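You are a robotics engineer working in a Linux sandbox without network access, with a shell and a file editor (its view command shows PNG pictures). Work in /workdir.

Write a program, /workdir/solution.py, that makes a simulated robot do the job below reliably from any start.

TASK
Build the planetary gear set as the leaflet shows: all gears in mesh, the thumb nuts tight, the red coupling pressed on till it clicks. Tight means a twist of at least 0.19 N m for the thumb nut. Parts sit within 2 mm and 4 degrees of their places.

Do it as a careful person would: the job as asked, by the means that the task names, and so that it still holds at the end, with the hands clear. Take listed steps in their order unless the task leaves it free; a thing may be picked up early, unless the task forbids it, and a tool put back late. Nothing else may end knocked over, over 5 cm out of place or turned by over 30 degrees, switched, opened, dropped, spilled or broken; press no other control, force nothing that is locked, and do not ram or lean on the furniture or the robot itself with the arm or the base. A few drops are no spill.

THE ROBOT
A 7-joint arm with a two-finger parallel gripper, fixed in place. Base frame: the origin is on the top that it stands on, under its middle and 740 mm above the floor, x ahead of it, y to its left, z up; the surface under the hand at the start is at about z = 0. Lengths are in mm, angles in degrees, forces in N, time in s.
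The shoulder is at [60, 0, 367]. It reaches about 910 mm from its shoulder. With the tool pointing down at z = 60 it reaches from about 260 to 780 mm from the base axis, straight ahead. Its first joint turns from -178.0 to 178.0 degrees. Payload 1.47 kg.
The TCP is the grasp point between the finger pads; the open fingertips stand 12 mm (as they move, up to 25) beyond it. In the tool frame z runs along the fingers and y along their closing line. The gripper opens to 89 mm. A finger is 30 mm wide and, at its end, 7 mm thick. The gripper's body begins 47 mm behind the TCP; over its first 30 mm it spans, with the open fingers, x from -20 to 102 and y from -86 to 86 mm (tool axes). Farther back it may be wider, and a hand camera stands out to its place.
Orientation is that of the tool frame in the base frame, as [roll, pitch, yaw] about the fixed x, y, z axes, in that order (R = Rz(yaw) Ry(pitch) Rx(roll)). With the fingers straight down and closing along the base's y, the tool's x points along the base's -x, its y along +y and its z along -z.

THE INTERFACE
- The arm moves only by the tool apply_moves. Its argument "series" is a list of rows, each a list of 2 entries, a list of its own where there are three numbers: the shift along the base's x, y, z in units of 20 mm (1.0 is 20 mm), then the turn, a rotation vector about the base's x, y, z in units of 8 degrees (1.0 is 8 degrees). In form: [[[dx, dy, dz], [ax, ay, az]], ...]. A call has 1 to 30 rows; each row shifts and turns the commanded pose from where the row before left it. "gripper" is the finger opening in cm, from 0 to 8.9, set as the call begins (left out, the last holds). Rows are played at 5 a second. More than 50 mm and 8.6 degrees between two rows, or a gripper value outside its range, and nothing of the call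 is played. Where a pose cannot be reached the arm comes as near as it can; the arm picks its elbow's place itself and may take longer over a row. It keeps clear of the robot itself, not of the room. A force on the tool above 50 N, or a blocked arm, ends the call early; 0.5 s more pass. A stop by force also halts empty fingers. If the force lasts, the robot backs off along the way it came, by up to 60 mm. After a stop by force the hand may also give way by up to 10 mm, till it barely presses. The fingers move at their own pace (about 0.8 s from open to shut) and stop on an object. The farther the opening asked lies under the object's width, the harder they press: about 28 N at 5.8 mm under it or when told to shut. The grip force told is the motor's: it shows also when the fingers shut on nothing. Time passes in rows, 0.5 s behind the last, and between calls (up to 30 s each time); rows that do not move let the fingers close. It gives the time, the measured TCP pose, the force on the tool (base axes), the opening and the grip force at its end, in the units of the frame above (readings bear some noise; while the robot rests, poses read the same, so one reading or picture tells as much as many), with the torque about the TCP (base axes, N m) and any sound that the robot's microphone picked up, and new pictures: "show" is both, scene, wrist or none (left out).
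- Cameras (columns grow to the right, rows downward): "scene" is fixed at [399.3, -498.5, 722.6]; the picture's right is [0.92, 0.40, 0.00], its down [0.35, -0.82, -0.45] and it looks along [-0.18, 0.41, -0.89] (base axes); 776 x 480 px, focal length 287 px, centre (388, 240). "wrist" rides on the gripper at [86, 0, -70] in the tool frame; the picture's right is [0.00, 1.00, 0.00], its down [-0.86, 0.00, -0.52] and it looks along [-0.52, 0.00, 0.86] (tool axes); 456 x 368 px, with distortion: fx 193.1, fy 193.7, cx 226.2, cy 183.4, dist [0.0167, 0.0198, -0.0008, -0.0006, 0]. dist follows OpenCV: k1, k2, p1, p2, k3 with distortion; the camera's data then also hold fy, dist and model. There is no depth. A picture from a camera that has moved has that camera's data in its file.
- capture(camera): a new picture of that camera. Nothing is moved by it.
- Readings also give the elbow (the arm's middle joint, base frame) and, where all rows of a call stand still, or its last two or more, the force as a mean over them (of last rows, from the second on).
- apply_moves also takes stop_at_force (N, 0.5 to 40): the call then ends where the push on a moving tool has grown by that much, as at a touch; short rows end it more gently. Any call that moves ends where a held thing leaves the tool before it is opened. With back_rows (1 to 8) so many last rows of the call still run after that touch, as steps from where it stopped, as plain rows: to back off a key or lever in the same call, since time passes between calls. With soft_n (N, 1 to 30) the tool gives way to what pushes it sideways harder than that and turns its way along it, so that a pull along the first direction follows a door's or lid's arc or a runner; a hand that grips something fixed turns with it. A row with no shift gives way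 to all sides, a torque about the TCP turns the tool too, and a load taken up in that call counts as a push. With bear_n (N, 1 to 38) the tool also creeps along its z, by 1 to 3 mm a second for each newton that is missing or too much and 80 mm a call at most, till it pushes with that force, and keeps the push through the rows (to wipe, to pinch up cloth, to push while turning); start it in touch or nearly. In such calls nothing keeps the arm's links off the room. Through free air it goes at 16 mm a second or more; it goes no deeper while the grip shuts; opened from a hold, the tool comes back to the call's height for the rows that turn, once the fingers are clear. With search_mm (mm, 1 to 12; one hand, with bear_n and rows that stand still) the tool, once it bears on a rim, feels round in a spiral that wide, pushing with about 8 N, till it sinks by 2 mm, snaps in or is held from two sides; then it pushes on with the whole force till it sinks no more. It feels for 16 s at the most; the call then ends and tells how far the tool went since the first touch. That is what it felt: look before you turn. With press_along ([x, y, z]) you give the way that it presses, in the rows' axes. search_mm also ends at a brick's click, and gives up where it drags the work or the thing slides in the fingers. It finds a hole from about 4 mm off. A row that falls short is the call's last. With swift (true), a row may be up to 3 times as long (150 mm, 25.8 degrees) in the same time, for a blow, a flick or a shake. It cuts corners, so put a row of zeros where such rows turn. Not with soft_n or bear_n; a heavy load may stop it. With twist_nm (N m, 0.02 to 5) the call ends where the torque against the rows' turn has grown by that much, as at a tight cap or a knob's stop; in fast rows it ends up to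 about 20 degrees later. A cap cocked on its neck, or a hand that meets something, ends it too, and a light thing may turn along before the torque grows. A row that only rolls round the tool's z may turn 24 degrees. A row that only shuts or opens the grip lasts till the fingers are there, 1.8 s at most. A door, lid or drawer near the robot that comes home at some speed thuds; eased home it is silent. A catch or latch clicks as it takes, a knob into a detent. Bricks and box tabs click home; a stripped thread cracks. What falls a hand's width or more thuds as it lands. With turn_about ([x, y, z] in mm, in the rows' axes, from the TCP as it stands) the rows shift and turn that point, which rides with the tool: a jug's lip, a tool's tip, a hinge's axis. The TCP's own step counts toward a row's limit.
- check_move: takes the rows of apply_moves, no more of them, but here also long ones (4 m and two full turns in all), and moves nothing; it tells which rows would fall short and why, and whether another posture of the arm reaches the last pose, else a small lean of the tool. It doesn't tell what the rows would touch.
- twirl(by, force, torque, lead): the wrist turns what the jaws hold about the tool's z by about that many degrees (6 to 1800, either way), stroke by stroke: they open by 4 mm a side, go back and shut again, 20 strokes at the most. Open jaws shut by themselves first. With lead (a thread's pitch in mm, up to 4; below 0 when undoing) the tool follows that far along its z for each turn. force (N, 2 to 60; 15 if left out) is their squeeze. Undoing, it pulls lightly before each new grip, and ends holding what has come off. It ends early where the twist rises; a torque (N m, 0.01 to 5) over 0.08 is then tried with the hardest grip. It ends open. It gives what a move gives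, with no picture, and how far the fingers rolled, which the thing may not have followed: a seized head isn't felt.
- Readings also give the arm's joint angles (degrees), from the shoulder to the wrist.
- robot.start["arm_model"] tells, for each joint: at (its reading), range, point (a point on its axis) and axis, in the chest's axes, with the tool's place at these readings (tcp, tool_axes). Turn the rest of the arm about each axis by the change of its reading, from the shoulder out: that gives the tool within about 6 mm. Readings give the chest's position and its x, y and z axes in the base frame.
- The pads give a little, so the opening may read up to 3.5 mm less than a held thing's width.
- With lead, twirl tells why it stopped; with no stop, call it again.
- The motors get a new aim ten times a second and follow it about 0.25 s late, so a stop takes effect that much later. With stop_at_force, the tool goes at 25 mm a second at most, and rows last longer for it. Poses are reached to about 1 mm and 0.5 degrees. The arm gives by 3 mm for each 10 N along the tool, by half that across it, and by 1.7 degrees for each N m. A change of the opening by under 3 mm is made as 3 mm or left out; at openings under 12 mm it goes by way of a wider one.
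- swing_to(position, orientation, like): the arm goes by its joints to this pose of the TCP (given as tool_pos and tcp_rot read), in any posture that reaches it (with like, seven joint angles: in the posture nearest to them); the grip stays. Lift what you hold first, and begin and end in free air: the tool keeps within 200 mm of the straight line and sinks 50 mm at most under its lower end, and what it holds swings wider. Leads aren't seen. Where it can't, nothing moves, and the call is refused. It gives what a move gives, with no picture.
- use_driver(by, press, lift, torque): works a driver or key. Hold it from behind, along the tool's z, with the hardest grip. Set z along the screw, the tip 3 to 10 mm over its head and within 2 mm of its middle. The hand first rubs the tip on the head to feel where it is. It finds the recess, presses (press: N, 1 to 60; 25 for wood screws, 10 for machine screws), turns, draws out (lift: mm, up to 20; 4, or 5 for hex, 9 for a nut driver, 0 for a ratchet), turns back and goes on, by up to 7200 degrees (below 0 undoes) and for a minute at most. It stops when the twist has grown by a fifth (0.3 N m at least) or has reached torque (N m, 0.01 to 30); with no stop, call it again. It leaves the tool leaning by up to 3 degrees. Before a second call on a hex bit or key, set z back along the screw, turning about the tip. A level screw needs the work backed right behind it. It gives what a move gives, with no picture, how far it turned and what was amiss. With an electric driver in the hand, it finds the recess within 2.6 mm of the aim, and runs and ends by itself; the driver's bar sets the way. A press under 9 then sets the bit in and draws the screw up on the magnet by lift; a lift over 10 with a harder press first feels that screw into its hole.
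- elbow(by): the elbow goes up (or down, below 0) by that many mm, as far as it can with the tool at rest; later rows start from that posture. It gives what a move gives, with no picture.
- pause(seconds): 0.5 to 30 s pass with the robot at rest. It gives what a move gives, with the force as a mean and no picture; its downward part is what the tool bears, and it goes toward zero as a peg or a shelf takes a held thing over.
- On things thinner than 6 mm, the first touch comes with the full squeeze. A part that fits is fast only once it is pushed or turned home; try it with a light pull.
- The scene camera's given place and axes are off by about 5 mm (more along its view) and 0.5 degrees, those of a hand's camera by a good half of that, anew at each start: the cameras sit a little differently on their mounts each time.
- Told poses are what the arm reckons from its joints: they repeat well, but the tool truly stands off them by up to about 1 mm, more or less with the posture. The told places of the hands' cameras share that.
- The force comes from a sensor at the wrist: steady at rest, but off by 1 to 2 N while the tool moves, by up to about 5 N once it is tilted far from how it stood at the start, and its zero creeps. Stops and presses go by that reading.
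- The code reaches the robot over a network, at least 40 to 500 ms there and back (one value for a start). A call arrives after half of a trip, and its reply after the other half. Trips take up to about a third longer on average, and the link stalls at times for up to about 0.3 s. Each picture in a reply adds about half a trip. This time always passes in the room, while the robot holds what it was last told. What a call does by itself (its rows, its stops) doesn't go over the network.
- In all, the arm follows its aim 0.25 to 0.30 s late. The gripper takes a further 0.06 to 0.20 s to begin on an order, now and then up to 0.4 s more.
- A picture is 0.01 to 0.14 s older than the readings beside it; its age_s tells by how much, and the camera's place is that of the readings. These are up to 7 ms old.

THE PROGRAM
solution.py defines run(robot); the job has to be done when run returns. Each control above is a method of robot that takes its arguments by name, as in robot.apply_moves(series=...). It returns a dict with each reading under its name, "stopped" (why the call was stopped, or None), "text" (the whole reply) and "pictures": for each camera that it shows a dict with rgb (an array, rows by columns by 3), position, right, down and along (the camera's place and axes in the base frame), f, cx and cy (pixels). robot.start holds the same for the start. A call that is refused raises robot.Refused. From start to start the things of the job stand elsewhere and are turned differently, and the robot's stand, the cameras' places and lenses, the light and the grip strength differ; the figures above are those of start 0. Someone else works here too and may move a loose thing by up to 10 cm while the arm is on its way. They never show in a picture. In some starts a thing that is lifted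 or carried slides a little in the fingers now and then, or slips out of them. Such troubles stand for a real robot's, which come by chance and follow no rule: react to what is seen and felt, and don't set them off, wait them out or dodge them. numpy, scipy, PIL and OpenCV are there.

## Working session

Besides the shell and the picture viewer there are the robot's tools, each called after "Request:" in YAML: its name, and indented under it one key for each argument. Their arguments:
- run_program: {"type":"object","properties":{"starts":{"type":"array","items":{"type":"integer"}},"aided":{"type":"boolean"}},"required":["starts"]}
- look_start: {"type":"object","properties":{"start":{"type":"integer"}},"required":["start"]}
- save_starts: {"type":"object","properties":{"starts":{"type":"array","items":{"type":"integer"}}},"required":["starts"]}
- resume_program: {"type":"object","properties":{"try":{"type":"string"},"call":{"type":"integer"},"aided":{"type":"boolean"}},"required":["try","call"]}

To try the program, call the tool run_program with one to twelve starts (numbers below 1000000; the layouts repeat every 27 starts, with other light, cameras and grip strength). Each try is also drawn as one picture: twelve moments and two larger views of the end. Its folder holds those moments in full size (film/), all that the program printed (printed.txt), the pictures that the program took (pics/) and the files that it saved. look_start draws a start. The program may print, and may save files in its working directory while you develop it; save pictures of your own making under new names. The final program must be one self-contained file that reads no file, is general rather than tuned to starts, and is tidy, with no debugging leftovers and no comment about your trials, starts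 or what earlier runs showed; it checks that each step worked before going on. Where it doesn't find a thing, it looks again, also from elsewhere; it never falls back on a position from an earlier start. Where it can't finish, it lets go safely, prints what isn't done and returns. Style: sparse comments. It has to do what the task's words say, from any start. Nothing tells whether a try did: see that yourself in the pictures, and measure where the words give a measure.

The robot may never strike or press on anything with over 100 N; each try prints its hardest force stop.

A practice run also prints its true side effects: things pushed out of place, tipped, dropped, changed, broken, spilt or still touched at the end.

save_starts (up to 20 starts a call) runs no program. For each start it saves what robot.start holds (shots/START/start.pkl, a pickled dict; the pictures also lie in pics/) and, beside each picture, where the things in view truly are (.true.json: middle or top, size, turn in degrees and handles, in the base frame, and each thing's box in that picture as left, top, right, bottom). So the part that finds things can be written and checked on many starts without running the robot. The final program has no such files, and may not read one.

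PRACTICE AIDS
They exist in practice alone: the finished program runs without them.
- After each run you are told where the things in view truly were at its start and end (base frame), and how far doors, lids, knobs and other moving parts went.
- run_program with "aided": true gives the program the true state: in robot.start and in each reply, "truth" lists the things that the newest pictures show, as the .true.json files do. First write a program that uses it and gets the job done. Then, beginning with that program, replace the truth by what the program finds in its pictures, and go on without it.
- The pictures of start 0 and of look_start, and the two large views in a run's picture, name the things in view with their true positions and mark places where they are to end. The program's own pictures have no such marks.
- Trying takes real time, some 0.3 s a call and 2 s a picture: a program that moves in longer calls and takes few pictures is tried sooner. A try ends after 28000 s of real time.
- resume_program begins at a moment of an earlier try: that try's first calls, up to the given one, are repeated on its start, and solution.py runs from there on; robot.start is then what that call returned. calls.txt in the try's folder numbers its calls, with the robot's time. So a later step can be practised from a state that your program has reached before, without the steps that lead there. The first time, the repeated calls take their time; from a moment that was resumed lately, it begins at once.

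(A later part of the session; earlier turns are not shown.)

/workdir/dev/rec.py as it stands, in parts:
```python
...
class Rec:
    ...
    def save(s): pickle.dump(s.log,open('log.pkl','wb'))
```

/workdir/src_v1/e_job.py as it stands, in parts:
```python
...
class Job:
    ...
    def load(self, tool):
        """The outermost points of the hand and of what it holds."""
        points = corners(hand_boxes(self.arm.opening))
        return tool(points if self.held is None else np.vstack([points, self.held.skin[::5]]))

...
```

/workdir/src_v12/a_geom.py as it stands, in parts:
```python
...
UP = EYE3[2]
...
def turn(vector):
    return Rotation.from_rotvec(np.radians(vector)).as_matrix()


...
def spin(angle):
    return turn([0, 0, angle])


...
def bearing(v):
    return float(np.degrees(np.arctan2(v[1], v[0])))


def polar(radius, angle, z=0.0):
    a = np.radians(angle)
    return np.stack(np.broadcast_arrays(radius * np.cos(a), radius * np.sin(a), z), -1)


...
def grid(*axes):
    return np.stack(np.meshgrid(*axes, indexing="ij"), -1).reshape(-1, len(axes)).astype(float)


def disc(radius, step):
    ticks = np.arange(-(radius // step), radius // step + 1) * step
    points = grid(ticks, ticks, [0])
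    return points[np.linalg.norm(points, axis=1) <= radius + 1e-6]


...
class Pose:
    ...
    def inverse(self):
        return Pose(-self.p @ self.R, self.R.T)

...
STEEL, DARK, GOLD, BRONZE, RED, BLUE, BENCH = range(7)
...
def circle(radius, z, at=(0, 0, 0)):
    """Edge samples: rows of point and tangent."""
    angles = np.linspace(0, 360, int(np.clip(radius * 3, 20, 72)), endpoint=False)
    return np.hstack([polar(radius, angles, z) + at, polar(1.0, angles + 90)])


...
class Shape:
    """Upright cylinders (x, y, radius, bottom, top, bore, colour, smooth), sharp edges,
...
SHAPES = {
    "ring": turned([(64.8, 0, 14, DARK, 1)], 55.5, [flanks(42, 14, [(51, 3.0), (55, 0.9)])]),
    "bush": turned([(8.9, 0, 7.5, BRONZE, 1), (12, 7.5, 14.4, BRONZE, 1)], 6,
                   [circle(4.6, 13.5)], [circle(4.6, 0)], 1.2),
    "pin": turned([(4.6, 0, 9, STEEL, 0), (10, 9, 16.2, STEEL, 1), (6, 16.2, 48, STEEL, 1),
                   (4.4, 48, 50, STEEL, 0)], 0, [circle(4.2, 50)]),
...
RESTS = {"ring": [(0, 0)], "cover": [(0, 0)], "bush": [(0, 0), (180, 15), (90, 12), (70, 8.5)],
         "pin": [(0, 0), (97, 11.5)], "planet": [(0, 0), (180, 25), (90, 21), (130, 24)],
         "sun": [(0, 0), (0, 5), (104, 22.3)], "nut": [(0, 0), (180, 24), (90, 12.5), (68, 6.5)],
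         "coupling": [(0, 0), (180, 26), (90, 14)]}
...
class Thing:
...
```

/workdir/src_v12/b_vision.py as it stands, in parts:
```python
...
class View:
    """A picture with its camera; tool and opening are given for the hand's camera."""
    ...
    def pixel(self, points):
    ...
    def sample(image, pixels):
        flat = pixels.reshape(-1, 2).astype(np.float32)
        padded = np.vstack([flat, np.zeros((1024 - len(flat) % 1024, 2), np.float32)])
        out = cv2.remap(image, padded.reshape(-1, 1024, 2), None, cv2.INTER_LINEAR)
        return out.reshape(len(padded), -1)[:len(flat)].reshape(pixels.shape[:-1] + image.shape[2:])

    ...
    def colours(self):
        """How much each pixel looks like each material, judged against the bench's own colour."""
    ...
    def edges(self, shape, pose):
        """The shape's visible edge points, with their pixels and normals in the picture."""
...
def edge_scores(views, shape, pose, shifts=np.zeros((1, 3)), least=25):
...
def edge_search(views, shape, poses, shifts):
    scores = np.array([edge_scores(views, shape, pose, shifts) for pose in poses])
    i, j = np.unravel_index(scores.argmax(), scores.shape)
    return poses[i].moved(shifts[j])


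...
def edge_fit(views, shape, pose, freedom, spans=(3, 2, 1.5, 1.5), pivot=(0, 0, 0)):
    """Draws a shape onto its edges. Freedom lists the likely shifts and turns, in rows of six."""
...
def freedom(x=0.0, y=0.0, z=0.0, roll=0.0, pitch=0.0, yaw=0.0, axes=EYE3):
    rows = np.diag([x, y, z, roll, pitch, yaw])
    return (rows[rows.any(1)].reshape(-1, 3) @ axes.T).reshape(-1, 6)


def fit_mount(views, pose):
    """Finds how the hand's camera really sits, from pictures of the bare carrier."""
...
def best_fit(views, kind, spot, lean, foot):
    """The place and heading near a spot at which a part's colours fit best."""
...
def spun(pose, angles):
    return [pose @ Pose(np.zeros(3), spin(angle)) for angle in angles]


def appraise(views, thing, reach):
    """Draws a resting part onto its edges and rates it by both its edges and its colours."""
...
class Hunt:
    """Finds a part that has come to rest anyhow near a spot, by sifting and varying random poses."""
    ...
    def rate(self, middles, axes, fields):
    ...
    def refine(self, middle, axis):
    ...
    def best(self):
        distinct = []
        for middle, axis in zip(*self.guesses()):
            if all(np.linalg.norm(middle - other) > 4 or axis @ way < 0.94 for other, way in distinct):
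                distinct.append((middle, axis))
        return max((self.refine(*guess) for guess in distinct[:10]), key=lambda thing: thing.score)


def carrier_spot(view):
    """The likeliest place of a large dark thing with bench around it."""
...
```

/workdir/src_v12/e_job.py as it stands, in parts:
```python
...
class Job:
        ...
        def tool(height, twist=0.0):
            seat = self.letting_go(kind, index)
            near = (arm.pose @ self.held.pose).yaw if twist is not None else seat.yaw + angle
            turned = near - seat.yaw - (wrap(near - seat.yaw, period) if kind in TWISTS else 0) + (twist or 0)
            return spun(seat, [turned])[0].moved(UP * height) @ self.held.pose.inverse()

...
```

```bash
cd /workdir; cat dev/t29.py; cat dev/build.sh; cat dev/ed.py
```

```text
import pickle,sys,json,glob
exec(open('dev/final_v11.py').read())
np.set_printoptions(precision=1,suppress=True,linewidth=150)
CAM=Pose(np.array([86,0,-70.]),np.array([[0,1,0],[-.857,0,-.515],[-.515,0,.857]]).T)
def pic(run,n):
    d=json.load(open(f'runs/{run}/pics/{n:03d}_wrist.json')); d['rgb']=cv2.imread(f'runs/{run}/pics/{n:03d}_wrist.png')[...,::-1]
    cam=Pose(np.array(d['position']),np.array([d[k] for k in('right','down','along')]).T); return d,cam@CAM.inverse()
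if __name__=='__main__':
    ims=[]
    for n in (263,266,274,277,285,289):
        d,t=pic('028_start1022',n); print(n,t.p,heading_of(t),180-t.lean); ims.append(d['rgb'][...,::-1])
    cv2.imwrite('pics/m1022b.png',np.vstack([np.hstack(ims[:3]),np.hstack(ims[3:])]))
#!/bin/bash
# dev/build.sh [final]
cd /workdir; cat src/a_geom.py src/b_vision.py src/c_arm.py src/d_plan.py src/e_job.py > solution.py
[ "$1" = final ] || cat dev/rec.py dev/aid.py >> solution.py
python3 -c "import solution"
def sub(f,a,b):
    f={'G':'src/a_geom.py','V':'src/b_vision.py','C':'src/c_arm.py','D':'src/d_plan.py','J':'src/e_job.py'}.get(f,f)
    s=open(f).read(); assert s.count(a)==1,(f,a,s.count(a)); open(f,'w').write(s.replace(a,b))
def between(f,a,b,new):
    """replace from the start of a up to (not including) b"""
    f={'G':'src/a_geom.py','V':'src/b_vision.py','C':'src/c_arm.py','D':'src/d_plan.py','J':'src/e_job.py'}.get(f,f)
    s=open(f).read(); assert s.count(a)==1,(f,a,s.count(a)); i=s.index(a); j=s.index(b,i+1) if b else len(s); open(f,'w').write(s[:i]+new+s[j:])
```

```bash
cd /workdir; python3 - <<'E'
from PIL import Image, ImageDraw
ns=[(677,228,190),(684,226,225),(794,226,228),(852,226,222),(863,226,222),(874,228,196),(813,228,135),(976,228,225),(992,224,200),(1028,228,230),(717,228,200),(721,228,135)]
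im=Image.new('RGB',(400*4,400*3))
for i,(n,x,y) in enumerate(ns):
    p=Image.open(f'runs/030_start1025/pics/{n:03d}_wrist.png').convert('RGB').crop((x-40,y-40,x+40,y+40)).resize((400,400),Image.BICUBIC)
    p=p.point(lambda v:int(255*(v/255)**0.7))
    ImageDraw.Draw(p).text((4,4),str(n),fill=(255,255,0))
    im.paste(p,((i%4)*400,(i//4)*400))
im.save('/tmp/m.png')
E
sed -n 40,330p src/d_plan.py
```

```text
def leaflet_points():
    """The leaflet's stand, with its foot along x and its face leaning back along y."""
    points = grid(np.arange(-210, 211, 7.0), np.arange(0, 197, 7.0), np.arange(0, 267, 7.0))
    x, y, z = points.T
    return points[(y > 0.51 * z - 4) & (y < 197 - 0.22 * z) & ((y < 0.51 * z + 3) | (abs(x) == 210))]


# The height of each part's foot: when it is home, where the hand lets go of it,
# up to which it is caught and cannot fall, and just clear of what it fits into.
HEIGHTS = {"ring": (22, 24.8, 29.5, 32), "bush": (7, 7, 13.3, 19), "pin": (5, 5, 13.2, 19),
           "planet": (22, 22, 48, 60), "sun": (13, 13, 21, 32), "cover": (48, 48, 62, 87),
           "nut": (53, 60, 62.5, 70), "coupling": (69.3, 73, 76, 87)}
MAP_TICKS = np.arange(-960, 960, 4.0)
# Ratings of what is seen, and how crisp the edges of a part are from close by if it rests as supposed.
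SURE, DOUBTFUL, STRAY = 0.95, 0.62, 0.36
CRISP = {"pin": 0.29, "sun": 0.29, "planet": 0.43}


def seat_spot(kind, index):
    spots = {"pin": PIN_SPOTS, "planet": PIN_SPOTS, "nut": POST_SPOTS}.get(kind, np.zeros((1, 3)))
    return spots[index] + UP * HEIGHTS[kind][0]


class Site:
    """The bench, the carrier, the parts built onto it (in its frame) and the loose parts."""

    def __init__(self, carrier):
        self.carrier, self.built, self.loose, self.racks, self.dismissed = carrier, [], [], [], []
        self.stand, self.leaflet, self.bumps, self.hints = stand_points(), np.zeros((0, 3)), [], []
        self.margins = np.full((len(MAP_TICKS),) * 2, 99, np.float32)

    def assembly(self, without=None):
        shape = SHAPES["carrier"]
        for part in self.built:
            shape = shape if part is without else shape.plus(part.shape, part.pose)
        return shape

    def seat(self, kind, index=0):
        """Where a part belongs in the carrier's frame; gears are turned so as to mesh."""
        yaw, way = 0.0, bearing(PIN_SPOTS[index])
        if kind in ("planet", "sun"):
            yaw = way + (self.built[0].pose.yaw - way) * TEETH["ring"] / TEETH["planet"]
        if kind == "sun":
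            yaw = way + (180 - (yaw - way - 180) * TEETH["planet"]) / TEETH["sun"]
        return Pose(seat_spot(kind, index), spin(yaw))

    def open_steps(self):
        fitted = lambda kind, index: any(part.kind == kind and level_gap(part.pose.p, seat_spot(kind, index)) < 1
                                         for part in self.built)
        return [step for step in STEPS if not fitted(*step)]

    def doubts(self, thing):
        """How often a part was expected like this and was not there."""
        return sum(other.kind == thing.kind and level_gap(other.middle, thing.middle) < 8
                   and abs(other.pose.lean - thing.pose.lean) < 20 for other in self.dismissed)

    def wanted(self, kind):
        return COUNTS[kind] - sum(part.kind == kind for part in self.built)

    def count(self, kind, least=0.0):
        return sum(thing.kind == kind and thing.score > least for thing in self.loose)

    def things(self):
        """All that is known to be on the bench, in the base frame."""
        built = [Thing(part.kind, self.carrier @ part.pose) for part in self.built]
        return [Thing("carrier", self.carrier)] + built + self.racks + self.loose

    def obstacles(self, without=(), near=None):
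        points = np.vstack([self.stand, self.leaflet] + self.bumps
                           + [thing.skin for thing in self.things() if thing not in without])
        return points if near is None else points[level_gap(points, near) < 400]

    def margin(self, points):
        """How far the points lie inside the bare bench; below zero over its edge or a strange thing."""
        return View.sample(self.margins, (points[..., 1::-1] - MAP_TICKS[0]) / 4)

    def vacant(self, spot, but=None):
        return (all(other is but or level_gap(other.skin, spot).min() > 7 for other in self.loose)
                and (level_gap(self.leaflet, spot) > 14).all())

    def footprint(self, inside, *outsides):
        """Where on the map some points fall best on a strange thing and others on the bench, and how well."""
        def best(centres, yaws):
            share = lambda zone, yaw: ramp(self.margin(centres[:, None] + zone @ spin(yaw).T), -6, 6).mean(1)
            scores = np.array([(1 - share(inside, yaw)) * np.prod([share(zone, yaw) for zone in outsides], 0)
                               for yaw in yaws])
            i, j = np.unravel_index(scores.argmax(), scores.shape)
            return centres[j], yaws[i], scores[i, j]

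        centre, yaw, _ = best(unit(self.carrier.p) * 480 + disc(450, 10), np.arange(0, 360, 5.0))
        centre, yaw, score = best(centre + disc(16, 1.5), yaw + np.arange(-5, 5.1, 0.5))
        return Pose(centre, spin(yaw)), score

    def find_furniture(self, views):
        """Places the leaflet, whose drawings must not be taken for parts, and the rack."""
        row = lambda half, *ys: grid(np.linspace(-half, half, 10), ys, [0])
        pose, score = self.footprint(row(200, 6, 50, 120), row(200, -6, -14), grid([-245, -222, 222, 245], [8], [0]))
        if score > 0.6:
            self.leaflet = pose(leaflet_points() - (0, 5, 0))
            for view in views:
                view.hide(self.leaflet[self.leaflet[:, 2] > 15])
        pose, _ = self.footprint(row(90, -12, 0, 12), row(90, -28), row(90, 28), grid([-110, 110], [-30, 0, 30], [0]))
        shape = SHAPES["rack"]
        pose = edge_search(views, shape, spun(pose, range(-6, 7)), disc(12, 1.5))
        pose = edge_fit(views, shape, pose, freedom(2, 2, yaw=1))
        if edge_scores(views, shape, pose)[0] > 0.4:
            self.racks = [Thing("rack", pose)]

    def survey(self, views):
        """Maps the bare bench and finds the parts that are still wanted."""
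        points = grid(MAP_TICKS, MAP_TICKS, [0])
        bare = np.max([view.sample(view.colours[BENCH], view.pixel(points))
                       * (level_gap(points, view.eye) < 2.5 * view.eye[2]) for view in views], 0) > 0.6
        bare = cv2.morphologyEx(bare.reshape(self.margins.shape).astype(np.uint8), cv2.MORPH_OPEN, np.ones((3, 3)))

        def draw_margins(things):
            known = np.zeros_like(bare)
            for thing in things:
                known[tuple(np.clip((thing.skin[:, :2].T - MAP_TICKS[0] + 2) // 4, 0, len(known) - 1).astype(int))] = 1
            image = cv2.medianBlur(bare | cv2.dilate(known, np.ones((5, 5))), 3)
            self.margins = 4 * (cv2.distanceTransform(image, cv2.DIST_L2, 3)
                                - cv2.distanceTransform(1 - image, cv2.DIST_L2, 3))

        def bench_around(spot, radius):
            return float((self.margin(spot + polar(radius, np.arange(0, 360, 10.0))) > 0).mean())

        def plausible(spot, radius):
            aside = np.cross(unit(self.carrier.p), spot)[2]
            on_carrier = abs(self.carrier.inverse()(spot)[:2]).max() < 72
            return abs(aside) < 420 and not on_carrier and self.vacant(spot) and bench_around(spot, radius + 22) > 0.3

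        def missing(kind):
            return self.count(kind) < self.wanted(kind)

        self.loose = []
        draw_margins([Thing("carrier", self.carrier)])
        self.find_furniture(views)
        for least in (SURE, DOUBTFUL):
            draw_margins(self.things())
            found = [thing for kind in filter(missing, COUNTS)
                     for thing in detect(views, kind, unit(self.carrier.p) * 500, plausible)]
            for thing in found:
                reach = level_gap(thing.skin, thing.middle).max()
                hemmed = max(0.8 - bench_around(thing.middle, reach + 10), 0)
                thing.score -= 0.05 + hemmed if thing.lying else hemmed * (least < SURE)
                thing.score -= 0.3 * self.doubts(thing)
            for thing in sorted(found, key=lambda thing: -thing.score):
                if thing.score > least and missing(thing.kind) and self.vacant(thing.middle):
                    self.loose.append(thing)
        self.hints = sorted((thing for thing in found if self.vacant(thing.middle)), key=lambda thing: -thing.score)
        draw_margins(self.things())


# ---------------------------------------------------------------- planning

# Where a part can be gripped from the sides, best first: the width, and from where to where along its axis.
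BARRELS = {"ring": [(15.7, 0, 14)], "bush": [(24, 7.5, 14.4), (18, 0, 7.5)], "pin": [(12, 17, 48), (20, 9, 16.2)],
           "planet": [(22, 14, 24.6), (42, 0, 14)], "sun": [(12, 25, 67.5), (34, 10, 24)], "cover": [(30, 6, 17.6)],
           "nut": [(25, 13, 23.4), (14, 0, 12)], "coupling": [(28, 0, 19.6)]}
# Where it can be gripped by two flat faces: their radius and their heights.
FACES = {"bush": [(9, 0, 15)], "pin": [(4.5, 0, 50)], "planet": [(11, 0, 25), (20, 0, 14)],
         "sun": [(4.5, 0, 69), (16, 10, 24)], "cover": [(45, 0, 6)], "nut": [(7, 0, 24)], "coupling": [(13, 0, 26)]}
# How far above its foot the fingertips have to stay while it is fitted.
CLEAR = {"ring": 0.7, "bush": 8.5, "pin": 33, "planet": 15.4, "sun": 37, "cover": 9.6, "nut": 9, "coupling": 5}
# From what lean it still falls upright.
TIPPING = {"bush": 20, "planet": 25, "cover": 40, "nut": 10, "coupling": 25}
RING_WALL = 56.8
# The cost of a hold that can slide a part but not lift it.
SLIDING = 1000
TURNS = np.array([spin(angle) for angle in range(0, 360, 10)])


@dataclass
class Hold:
    """A part's attitude in the tool frame, with the places that its foot can have there."""
    width: float
    R: np.ndarray
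    feet: np.ndarray
    costs: np.ndarray


@dataclass
class Grasp:
    tool: Pose
    hover: Pose
    held: Pose
    width: float
    opening: float
    cost: float


def hand_bottom(attitude, opening):
    """The height of the hand's lowest point from the TCP, with a margin for its body."""
    heights = corners(hand_boxes(opening)) @ attitude[2]
    return min(heights[:16].min(), heights[16:].min() - 3)


def hand_gaps(boxes, points, feet, most):
    """The distance between boxes and points that are given from a part's foot, for each place of that foot."""
    least = np.full(len(feet), most)
    for low, high in boxes:
        near = points[((points > low - most - feet.max(0)) & (points < high + most - feet.min(0))).all(1)]
        squares = 0
        for k in range(3):
            values, index = np.unique(feet[:, k], return_inverse=True)
            local = (near[:, k] + values[:, None]).astype(np.float32)
            squares = squares + (np.maximum(np.maximum(low[k] - local, local - high[k]), 0) ** 2)[index]
        least = np.minimum(least, np.sqrt(squares.min(1, initial=most ** 2)))
    return least


def let_down(R, lean):
    """The hand's attitude that gives a lean to a part whose attitude in the tool frame is R."""
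    axis = FINGERS_DOWN @ R[:, 2]
    way = int(abs(axis[1]) > 0.7)
    attitude = turn(polar(wrap(lean - np.degrees(np.arctan2(axis[way], axis[2]))), 90 * way + 90)) @ FINGERS_DOWN
    return attitude if lean else turn(np.degrees(np.cross(attitude @ R[:, 2], UP))) @ attitude


def let_go_costs(kind, R, width, feet):
    """For each lean at which a held part can be let go, the cost of that and of what it settles into."""
    leans = {lean: 0.6 * lean + 6 * bool(lean) for lean in range(0, TIPPING.get(kind, 0) + 1, 5)}
    leans.update({lean: max(40 + 0.5 * lean, 1.3 * lean - 32) for lean, _ in RESTS[kind] if lean})
    leans.update({100: 95} if 90 in leans else {})
    for lean in {*leans, *(-lean for lean in leans)}:
        attitude = let_down(R, lean)
        tilt = Pose(0, -attitude).lean
        if tilt < 66:
            fall = feet @ attitude[2] + (SHAPES[kind].skin @ (attitude @ R)[2]).min() - hand_bottom(attitude, width + 6)
            most, spare = (7, 0) if lean or kind in TIPPING else (0, 0.15 * tilt)
            costs = leans[abs(lean)] + 0.1 * tilt + 0.5 * max(tilt - 45, 0) + 3 * np.maximum(fall + spare, 0)
            yield lean, np.where(fall < most, costs, np.inf)


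def contacts(kind):
    """Ways to put a part between the pads: width, attitude in the tool frame, middle points of contact and cost."""
    for rank, (width, first, last) in enumerate(BARRELS[kind]):
        for swivel, side in product(range(-180, 180, 5), (RING_WALL, -RING_WALL) if kind == "ring" else (0,)):
            yield width, FINGERS_DOWN @ turn([0, swivel, 0]), grid([0], [side], np.arange(first, last, 0.5)), 8 * rank
    for (radius, first, last), side in product(FACES.get(kind, ()), (90, -90)):
        yield last - first, turn([side, 0, 0]), disc(radius, 2) + UP * (first + last) / 2, 25


@cache
def holds(kind):
    """All holds that bite well enough and from which the part can be set down."""
    found, skin = [], SHAPES[kind].skin
    for width, R, spots, cost in contacts(kind):
        reach, centre = tip_reach(width), spots.mean(0)
        span = np.linalg.norm(spots - centre, axis=1).max()
        xs, depths = np.arange(-60, 61, 2.5), centre[2] - CLEAR[kind] + np.arange(-60, 60) * 1.3
        feet = grid(xs[abs(xs) < span + 13], [0], reach - depths[(depths > -span) & (depths < 24)]) - R @ centre
        x, _, z = np.moveaxis(spots @ R.T + feet[:, None], -1, 0)
        bitten = (abs(x) < 13.5) & (z < reach + 0.01) & (z > reach - 32)
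        bite = np.minimum(bitten.sum(1) / 2, 30)
        x, depth = ((bitten * each).sum(1) / np.maximum(bitten.sum(1), 1) for each in (x, reach - z))
        tips = hand_bottom(R.T, width) - feet @ R[:, 2]
        fits = (R[2, 2] < -0.93) & (tips > CLEAR[kind] - 0.1) & (cost == 0)
        # Held near the pads' edge, the bush gets past the posts.
        aside = 10 * (kind == "bush") * fits
        costs = (cost + 15 * ~fits + 2.5 * np.maximum(12 - bite, 0) - 0.2 * bite + 0.3 * abs(x - aside)
                 + 2 * np.maximum(abs(x) - 10, 0) + 2 * np.maximum(6 - depth, 0) - 0.02 * depth
                 + SLIDING * (kind == "ring") * ((R[2, 2] > -0.999) | (bite < 10.5)))
        costs += np.min([each for _, each in let_go_costs(kind, R, width, feet)] + [np.inf + 0 * costs], 0)
        good = np.isfinite(costs) & (bite >= 5) & (depth > 2)
        if good.any() and kind != "ring":
            good[good] = hand_gaps(hand_boxes(width + 1.6), skin @ R.T, feet[good], 1.0) > 0.5
        if good.any():
            found.append(Hold(width, R, feet[good], costs[good]))
    return found


class Planner:
    def __init__(self, arm, site):
        self.arm, self.site = arm, site

    def reach_cost(self, tool):
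        spare, roll = self.arm.spare_reach(tool), abs(wrap(heading_of(tool) - self.arm.azimuth(tool.p)))
        if not 8 < spare < 488 or roll > 145:
            return np.inf
        sideways = np.cross(polar(1, self.arm.azimuth(tool.p)), tool.axis)[2]
        return 0.5 * max(30 - spare, 0) + 0.3 * max(spare - 440, 0) + 0.06 * roll + 15 * abs(sideways)

    def room_cost(self, tools, opening, obstacles):
        boxes = hand_boxes(opening)
        gap = min(box_gap(tool, boxes, obstacles) for tool in tools)
        if gap < 1:
            return np.inf
        points = tools[0](corners(boxes))
        overhang = np.maximum(8 - self.site.margin(points) - 0.4 * points[:, 2], 0)
        return 3 * max(8 - gap, 0) + min(1.5 * overhang[:48].max(), 30) + min(0.3 * overhang[48:].max(), 25)
```

View /tmp/m.png

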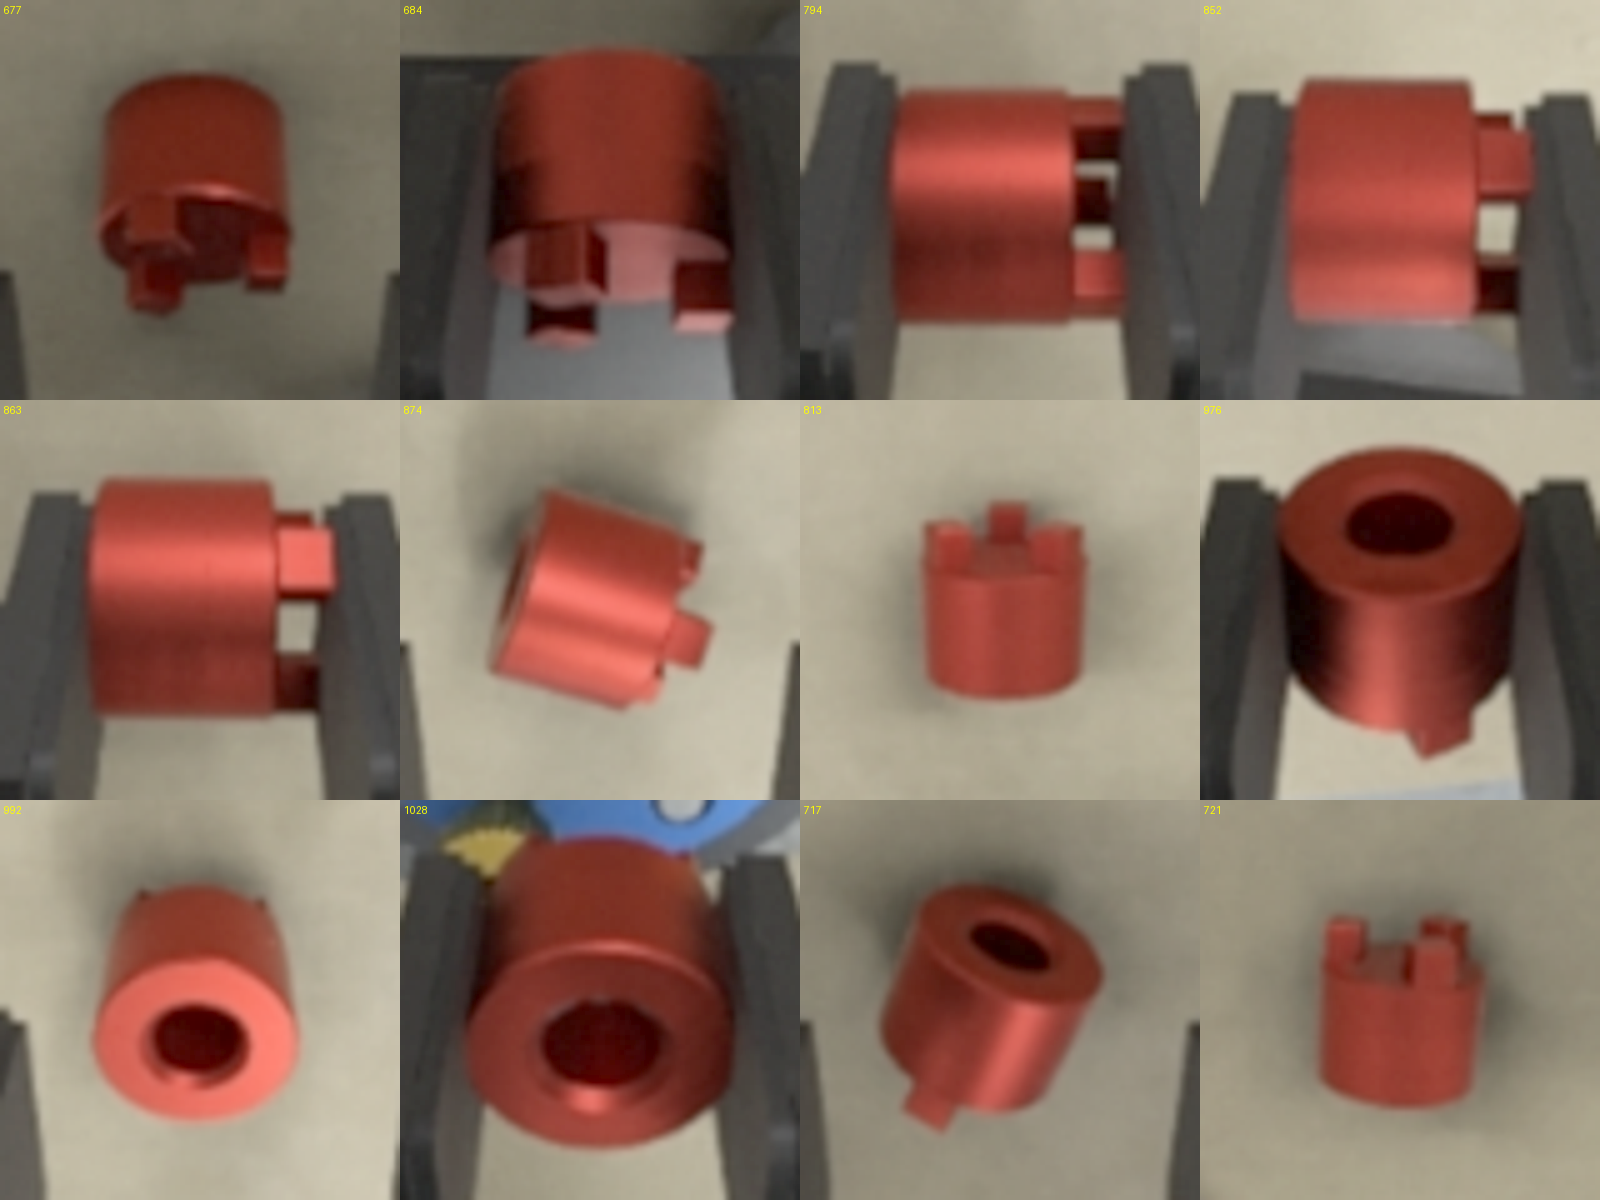

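```bash
cd /workdir; cat runs/030_start1025/pics/717_wrist.json; nproc; cat > dev/t30.py <<'E'
import pickle,sys,json,glob,time
exec(''.join(open(f).read() for f in sorted(glob.glob('src/*.py'))))
np.set_printoptions(precision=2,suppress=True,linewidth=150)
CAM=Pose(np.array([86,0,-70.]),np.array([[0,1,0],[-.857,0,-.515],[-.515,0,.857]]).T)
def pic(run,n):
    d=json.load(open(f'runs/{run}/pics/{n:03d}_wrist.json')); d['rgb']=cv2.imread(f'runs/{run}/pics/{n:03d}_wrist.png')[...,::-1]
    cam=Pose(np.array(d['position']),np.array([d[k] for k in('right','down','along')]).T); return d,cam@CAM.inverse()
def view(run,n,mount=None,opening=89):
    d,t=pic(run,n); return View(d,mount,t,opening)
def numbers(run): return sorted(int(f.split('/')[-1].split('_')[0]) for f in glob.glob(f'runs/{run}/pics/*_wrist.png'))
def mount_of(run):
    import os
    f=f'/tmp/mount_{run}.pkl'
    if os.path.exists(f):
        m,p,R=pickle.load(open(f,'rb')); return m,Pose(p,R)
    ns=numbers(run)[:14]
    low=[n for n in ns if abs(pic(run,n)[1].p[2]-100)<8][:3]
    v=view(run,ns[ns.index(low[0])-1]); shape=SHAPES['carrier']
    pose=edge_search([v],shape,spun(Pose(carrier_spot(v)),range(0,360,3)),disc(16,2))
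    pose=edge_fit([v],shape,pose,freedom(3,3,3,yaw=3)); pose=Pose(pose.p*(1,1,0),pose.R)
    vs=[view(run,n) for n in low]
    s,m,p=max((fit_mount(vs,q) for q in spun(pose,(0,120,240))),key=lambda f:f[0])
    pickle.dump((m,p.p,p.R),open(f,'wb')); return m,p
def show(t): return f'{t.middle} lean {t.pose.lean:.0f} head {bearing(t.pose.axis):.0f} score {t.score:.2f}'
E
cat > /tmp/a.py <<'E'
exec(open('dev/t30.py').read())
run='030_start1025'; m,car=mount_of(run); print(m,car.p)
def red_spot(v,z=13):
    pts=grid(np.arange(0,800,2.),np.arange(-500,500,2.),[z]); w=v.sample(v.colours[RED],v.pixel(pts))
    w=w*(np.linalg.norm(v.pixel(pts)-(228,170),axis=1)<70)
    return (pts*w[:,None]).sum(0)/w.sum()
for n in (677,717,807,874,922,970,992,1051,1141):
    v=view(run,n,m,50); s=red_spot(v); print(n,v.tool.p,s)
    for lean,foot in RESTS['coupling']:
        f=appraise([v],best_fit([v],'coupling',s,lean,foot),3); print('   ',show(f),'edges %.2f'%edge_scores([v],f.shape,f.pose)[0])
for ns in ((721,724,727,730,733),(810,813,816,819,822),(877,880,883,886,889),(925,928,931,934,937)):
    vs=[view(run,n,m) for n in ns]; s=red_spot(vs[0]); t=time.time()
    h=Hunt(vs,'coupling',s,[Thing('carrier',car)]).best(); print(ns,s,show(h),time.time()-t)
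E
python3 /tmp/a.py
```

```text
{"position": [164.4, 341.9, 133.1], "right": [0.8566, 0.5161, 0.0011], "down": [0.4415, -0.7339, 0.5163], "along": [0.2673, -0.4418, -0.8564], "f": 193.1, "cx": 226.2, "cy": 183.4, "fy": 193.7, "dist": [0.0167, 0.0198, -0.0008, -0.0006, 0], "model": "radial", "age_s": 0.03}2
[-0.69  3.3   7.99 -0.29 -0.16 -0.08] [499.33  79.55   0.  ]
677 [173.28 162.83  61.59] [150.43 163.54  13.  ]
    [152.38 163.25  12.75] lean 0 head 0 score 1.50 edges 0.65
    [159.32 163.2   13.25] lean 180 head 0 score 1.30 edges 0.49
    [159.23 163.91  14.  ] lean 90 head 4 score 1.30 edges 0.47
717 [208.9  268.2   63.23] [210.34 261.46  13.  ]
    [209.53 261.67  12.75] lean 0 head 0 score 1.31 edges 0.45
    [208.77 266.81  13.25] lean 180 head 0 score 1.16 edges 0.37
    [211.08 262.17  14.  ] lean 90 head 30 score 1.14 edges 0.37
807 [487.13 -57.79  63.77] [485.12 -57.53  13.  ]
    [487.16 -56.54  12.75] lean 0 head 0 score 1.10 edges 0.36
    [491.34 -58.36  13.25] lean 180 head 0 score 0.99 edges 0.34
    [487.03 -57.26  14.  ] lean 90 head -93 score 1.24 edges 0.49
874 [467.28 -55.99  63.12] [464.58 -56.71  13.  ]
    [466.8  -57.18  12.75] lean 0 head 0 score 1.18 edges 0.42
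    [469.3  -55.92  13.25] lean 180 head 0 score 1.05 edges 0.37
    [466.35 -57.24  14.  ] lean 90 head -89 score 1.25 edges 0.47
922 [439.91 -47.11  61.98] [466.52 -55.52  13.  ]
    [465.74 -56.8   12.75] lean 0 head 0 score 1.30 edges 0.46
    [466.48 -57.86  13.25] lean 180 head 0 score 1.09 edges 0.35
    [465.79 -56.97  14.  ] lean 90 head -8 score 1.33 edges 0.53
970 [468.14 -53.63  66.84] [466.84 -56.96  13.  ]
    [466.8  -56.62  12.75] lean 0 head 0 score 1.41 edges 0.53
    [467.39 -51.69  13.25] lean 180 head 0 score 1.20 edges 0.41
    [466.95 -55.86  14.  ] lean 90 head -100 score 1.42 edges 0.58
992 [516.4  -86.13  63.62] [507.7  -84.03  13.  ]
    [508.17 -84.04  12.75] lean 0 head 0 score 1.59 edges 0.68
    [512.08 -83.66  13.25] lean 180 head 0 score 1.53 edges 0.69
    [512.85 -83.11  14.  ] lean 90 head 10 score 1.35 edges 0.48
1051 [368.46  38.48  64.31] [366.08  40.95  13.  ]
    [366.05  40.91  12.75] lean 0 head 0 score 1.56 edges 0.64
    [370.19  39.25  13.25] lean 180 head 0 score 1.50 edges 0.67
    [365.55  39.38  14.  ] lean 90 head 75 score 1.13 edges 0.43
1141 [367.8   37.89  63.35] [364.69  39.03  13.  ]
    [365.7   38.94  12.75] lean 0 head 0 score 1.56 edges 0.65
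    [369.17  39.56  13.25] lean 180 head 0 score 1.51 edges 0.67
    [369.87  39.99  14.  ] lean 90 head 6 score 1.34 edges 0.47
(721, 724, 727, 730, 733) [209.31 265.37  13.  ] [209.09 263.38  15.53] lean 20 head 20 score 0.44 7.960964918136597
(810, 813, 816, 819, 822) [488.31 -54.37  13.  ] [487.32 -54.58  12.41] lean 10 head -19 score 0.46 9.12395453453064
(877, 880, 883, 886, 889) [467.79 -53.23  13.  ] [465.89 -55.43  12.55] lean 11 head -130 score 0.45 7.761366605758667
(925, 928, 931, 934, 937) [468.21 -54.23  13.  ] [466.45 -56.38  12.15] lean 11 head -132 score 0.45 7.625566244125366
```

```bash
cd /workdir; cat > /tmp/a.py <<'E'
exec(open('dev/t30.py').read())
run='030_start1025'; m,car=mount_of(run)
def draw(v,t,size=36):
    c=v.pixel(t.middle).round().astype(int); k=4
    im=cv2.resize(cv2.copyMakeBorder(v.rgb,50,50,50,50,0)[c[1]+50-size:c[1]+50+size,c[0]+50-size:c[0]+50+size,::-1].copy(),None,fx=k,fy=k,interpolation=cv2.INTER_CUBIC)
    for p in v.edges(t.shape,t.pose)[1]: cv2.circle(im,tuple(((p-c+size+.5)*k-.5).round().astype(int)),1,(0,255,0),-1)
    return im
rows=[]
for ns,s in (((721,724,727,730,733),(209.3,265.4,13)),((810,813,816,819,822),(488.3,-54.4,13))):
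    vs=[view(run,n,m) for n in ns]; s=np.array(s)
    H=Hunt(vs,'coupling',s,[Thing('carrier',car)]); h=H.best(); print(show(h))
    rows.append(np.hstack([draw(v,h) for v in vs]))
    fs=[appraise(vs,Thing('coupling',Pose(s*(1,1,0)+UP*14-polar(12.75,a),spin(a)@turn([0,90,0]))),6) for a in range(0,360,20)]
    f=max(fs,key=lambda f:f.score); print(show(f),edge_scores(vs,f.shape,f.pose)); r=H.refine(f.middle,f.pose.axis); print(show(r))
    print(H.rate(np.array([h.middle,r.middle]),np.array([h.pose.axis,r.pose.axis]),H.edges))
    rows.append(np.hstack([draw(v,r) for v in vs]))
cv2.imwrite('/tmp/m.png',np.vstack(rows))
E
python3 /tmp/a.py
```

```text
[208.94 263.4   15.21] lean 20 head 20 score 0.44
[209.28 262.96  14.  ] lean 90 head -79 score 1.29 [0.51]
[209.38 263.05  13.42] lean 91 head -78 score 0.50
[0.69 0.69]
[487.03 -54.6   12.32] lean 11 head -22 score 0.45
[487.12 -57.02  14.  ] lean 90 head -97 score 1.34 [0.58]
[487.28 -56.99  13.33] lean 90 head -97 score 0.58
[0.68 0.76]
```

View /tmp/m.png

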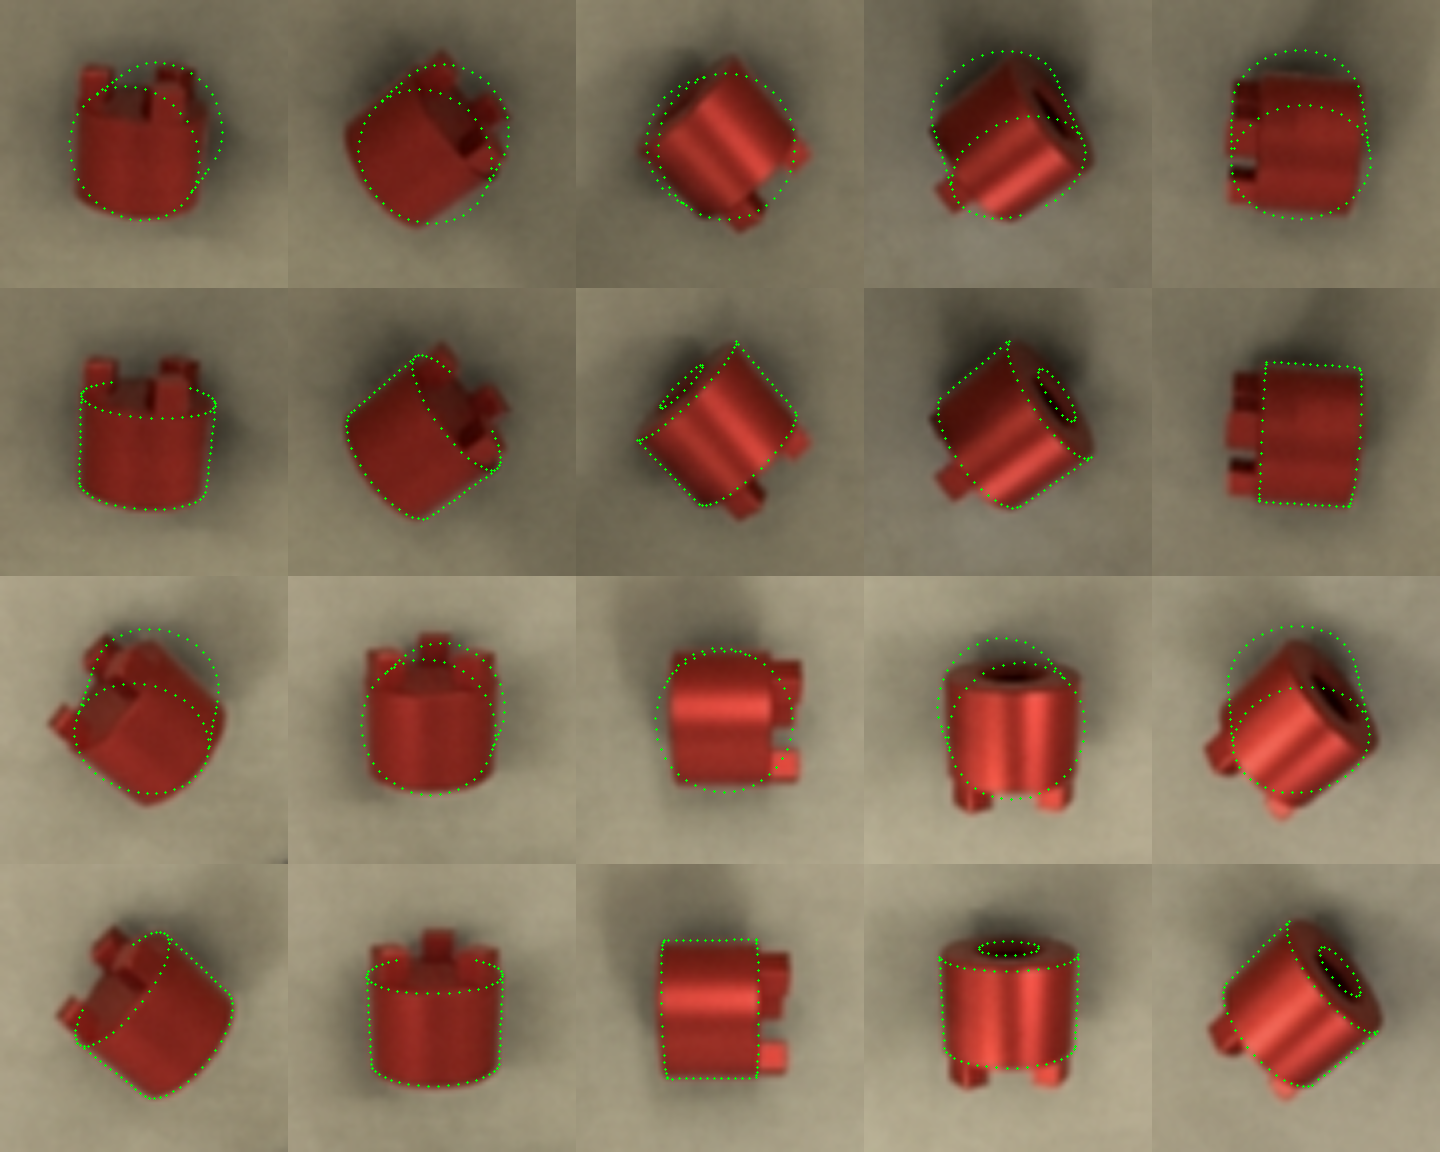

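```bash
cd /workdir; cat >> dev/t30.py <<'E'
def draw(v,shape,pose,size=36,k=4):
    c=v.pixel(pose([0,0,13])).round().astype(int)
    im=cv2.resize(cv2.copyMakeBorder(v.rgb,50,50,50,50,0)[c[1]+50-size:c[1]+50+size,c[0]+50-size:c[0]+50+size,::-1].copy(),None,fx=k,fy=k,interpolation=cv2.INTER_CUBIC)
    for p in v.edges(shape,pose)[1]: cv2.circle(im,tuple(((p-c+size+.5)*k-.5).round().astype(int)),1,(0,255,0),-1)
    return im
def red_spot(v,z=13):
    pts=grid(np.arange(0,900,2.),np.arange(-700,700,2.),[z]); w=v.sample(v.colours[RED],v.pixel(pts))
    w=w*(np.linalg.norm(v.pixel(pts)-(228,170),axis=1)<70)
    return (pts*w[:,None]).sum(0)/(w.sum()+1e-9),w.sum()
E
cat > /tmp/a.py <<'E'
exec(open('dev/t30.py').read())
run='030_start1025'; m,car=mount_of(run)
def lugged(a,b,w,top=25.8,bore=6):
    one=[[r,y,z,0,0,1] for r in (a,b) for y in (-w,w) for z in (21.5,23,24.5)]
    one+=[[r,y,top,0,1,0] for r in (a,b) for y in (-2,0,2)]+[[(a+b)/2+d,y,top,1,0,0] for y in (-w,w) for d in (-1.7,0,1.7)]
    one=np.array(one,float).reshape(-1,3)
    edges=[(one@spin(k).T).reshape(-1,6) for k in (0,120,240)]
    return Shape([(0,0,14,0.5,19.8,0,RED,1)]+[(*polar((a+b)/2,k)[:2],3.3,19.8,top,0,RED,0) for k in (0,120,240)],[circle(14,1),circle(14,19.8)]+edges,[circle(bore,0)])
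sets=[]
for ns,s,h in (((721,724,727,730,733),(209.3,263,13),-79),((810,813,816,819,822),(487.1,-57,13),-97),((877,880,883,886,889),(466.3,-57,13),-90)):
    vs=[view(run,n,m) for n in ns]; s=np.array(s)
    f=appraise(vs,Thing('coupling',Pose(s*(1,1,0)+UP*14-polar(12.75,h),spin(h)@turn([0,90,0]))),4)
    f=Hunt(vs,'coupling',s,[Thing('carrier',car)]).refine(f.middle,f.pose.axis)
    sets.append((vs,f))
res=[]
for a,b,w in product((6.5,7.5,8.5),(12.5,13,13.5),(2.5,3,3.5)):
    L=lugged(a,b,w); res.append((np.mean([max(edge_scores(vs,L,p)[0] for p in spun(f.pose,range(0,120,4))) for vs,f in sets]),a,b,w))
res.sort(reverse=True); print(res[:6]); L=lugged(*res[0][1:])
rows=[]
for vs,f in sets:
    p=edge_search(vs,L,spun(f.pose,range(0,120,4)),np.zeros((1,3))); rows.append(np.hstack([draw(v,L,p) for v in vs]))
cv2.imwrite('/tmp/m.png',np.vstack(rows))
E
time python3 /tmp/a.py
```

```text
[(np.float64(0.5469917194282266), 7.5, 13, 3), (np.float64(0.5460453250773214), 7.5, 13, 3.5), (np.float64(0.5452828482029347), 7.5, 13.5, 3), (np.float64(0.5451226987596614), 7.5, 12.5, 3.5), (np.float64(0.5449163662186289), 7.5, 12.5, 3), (np.float64(0.5433213938609981), 7.5, 13.5, 3.5)]
real	0m7.675s
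user	0m7.706s
sys	0m0.156s
```

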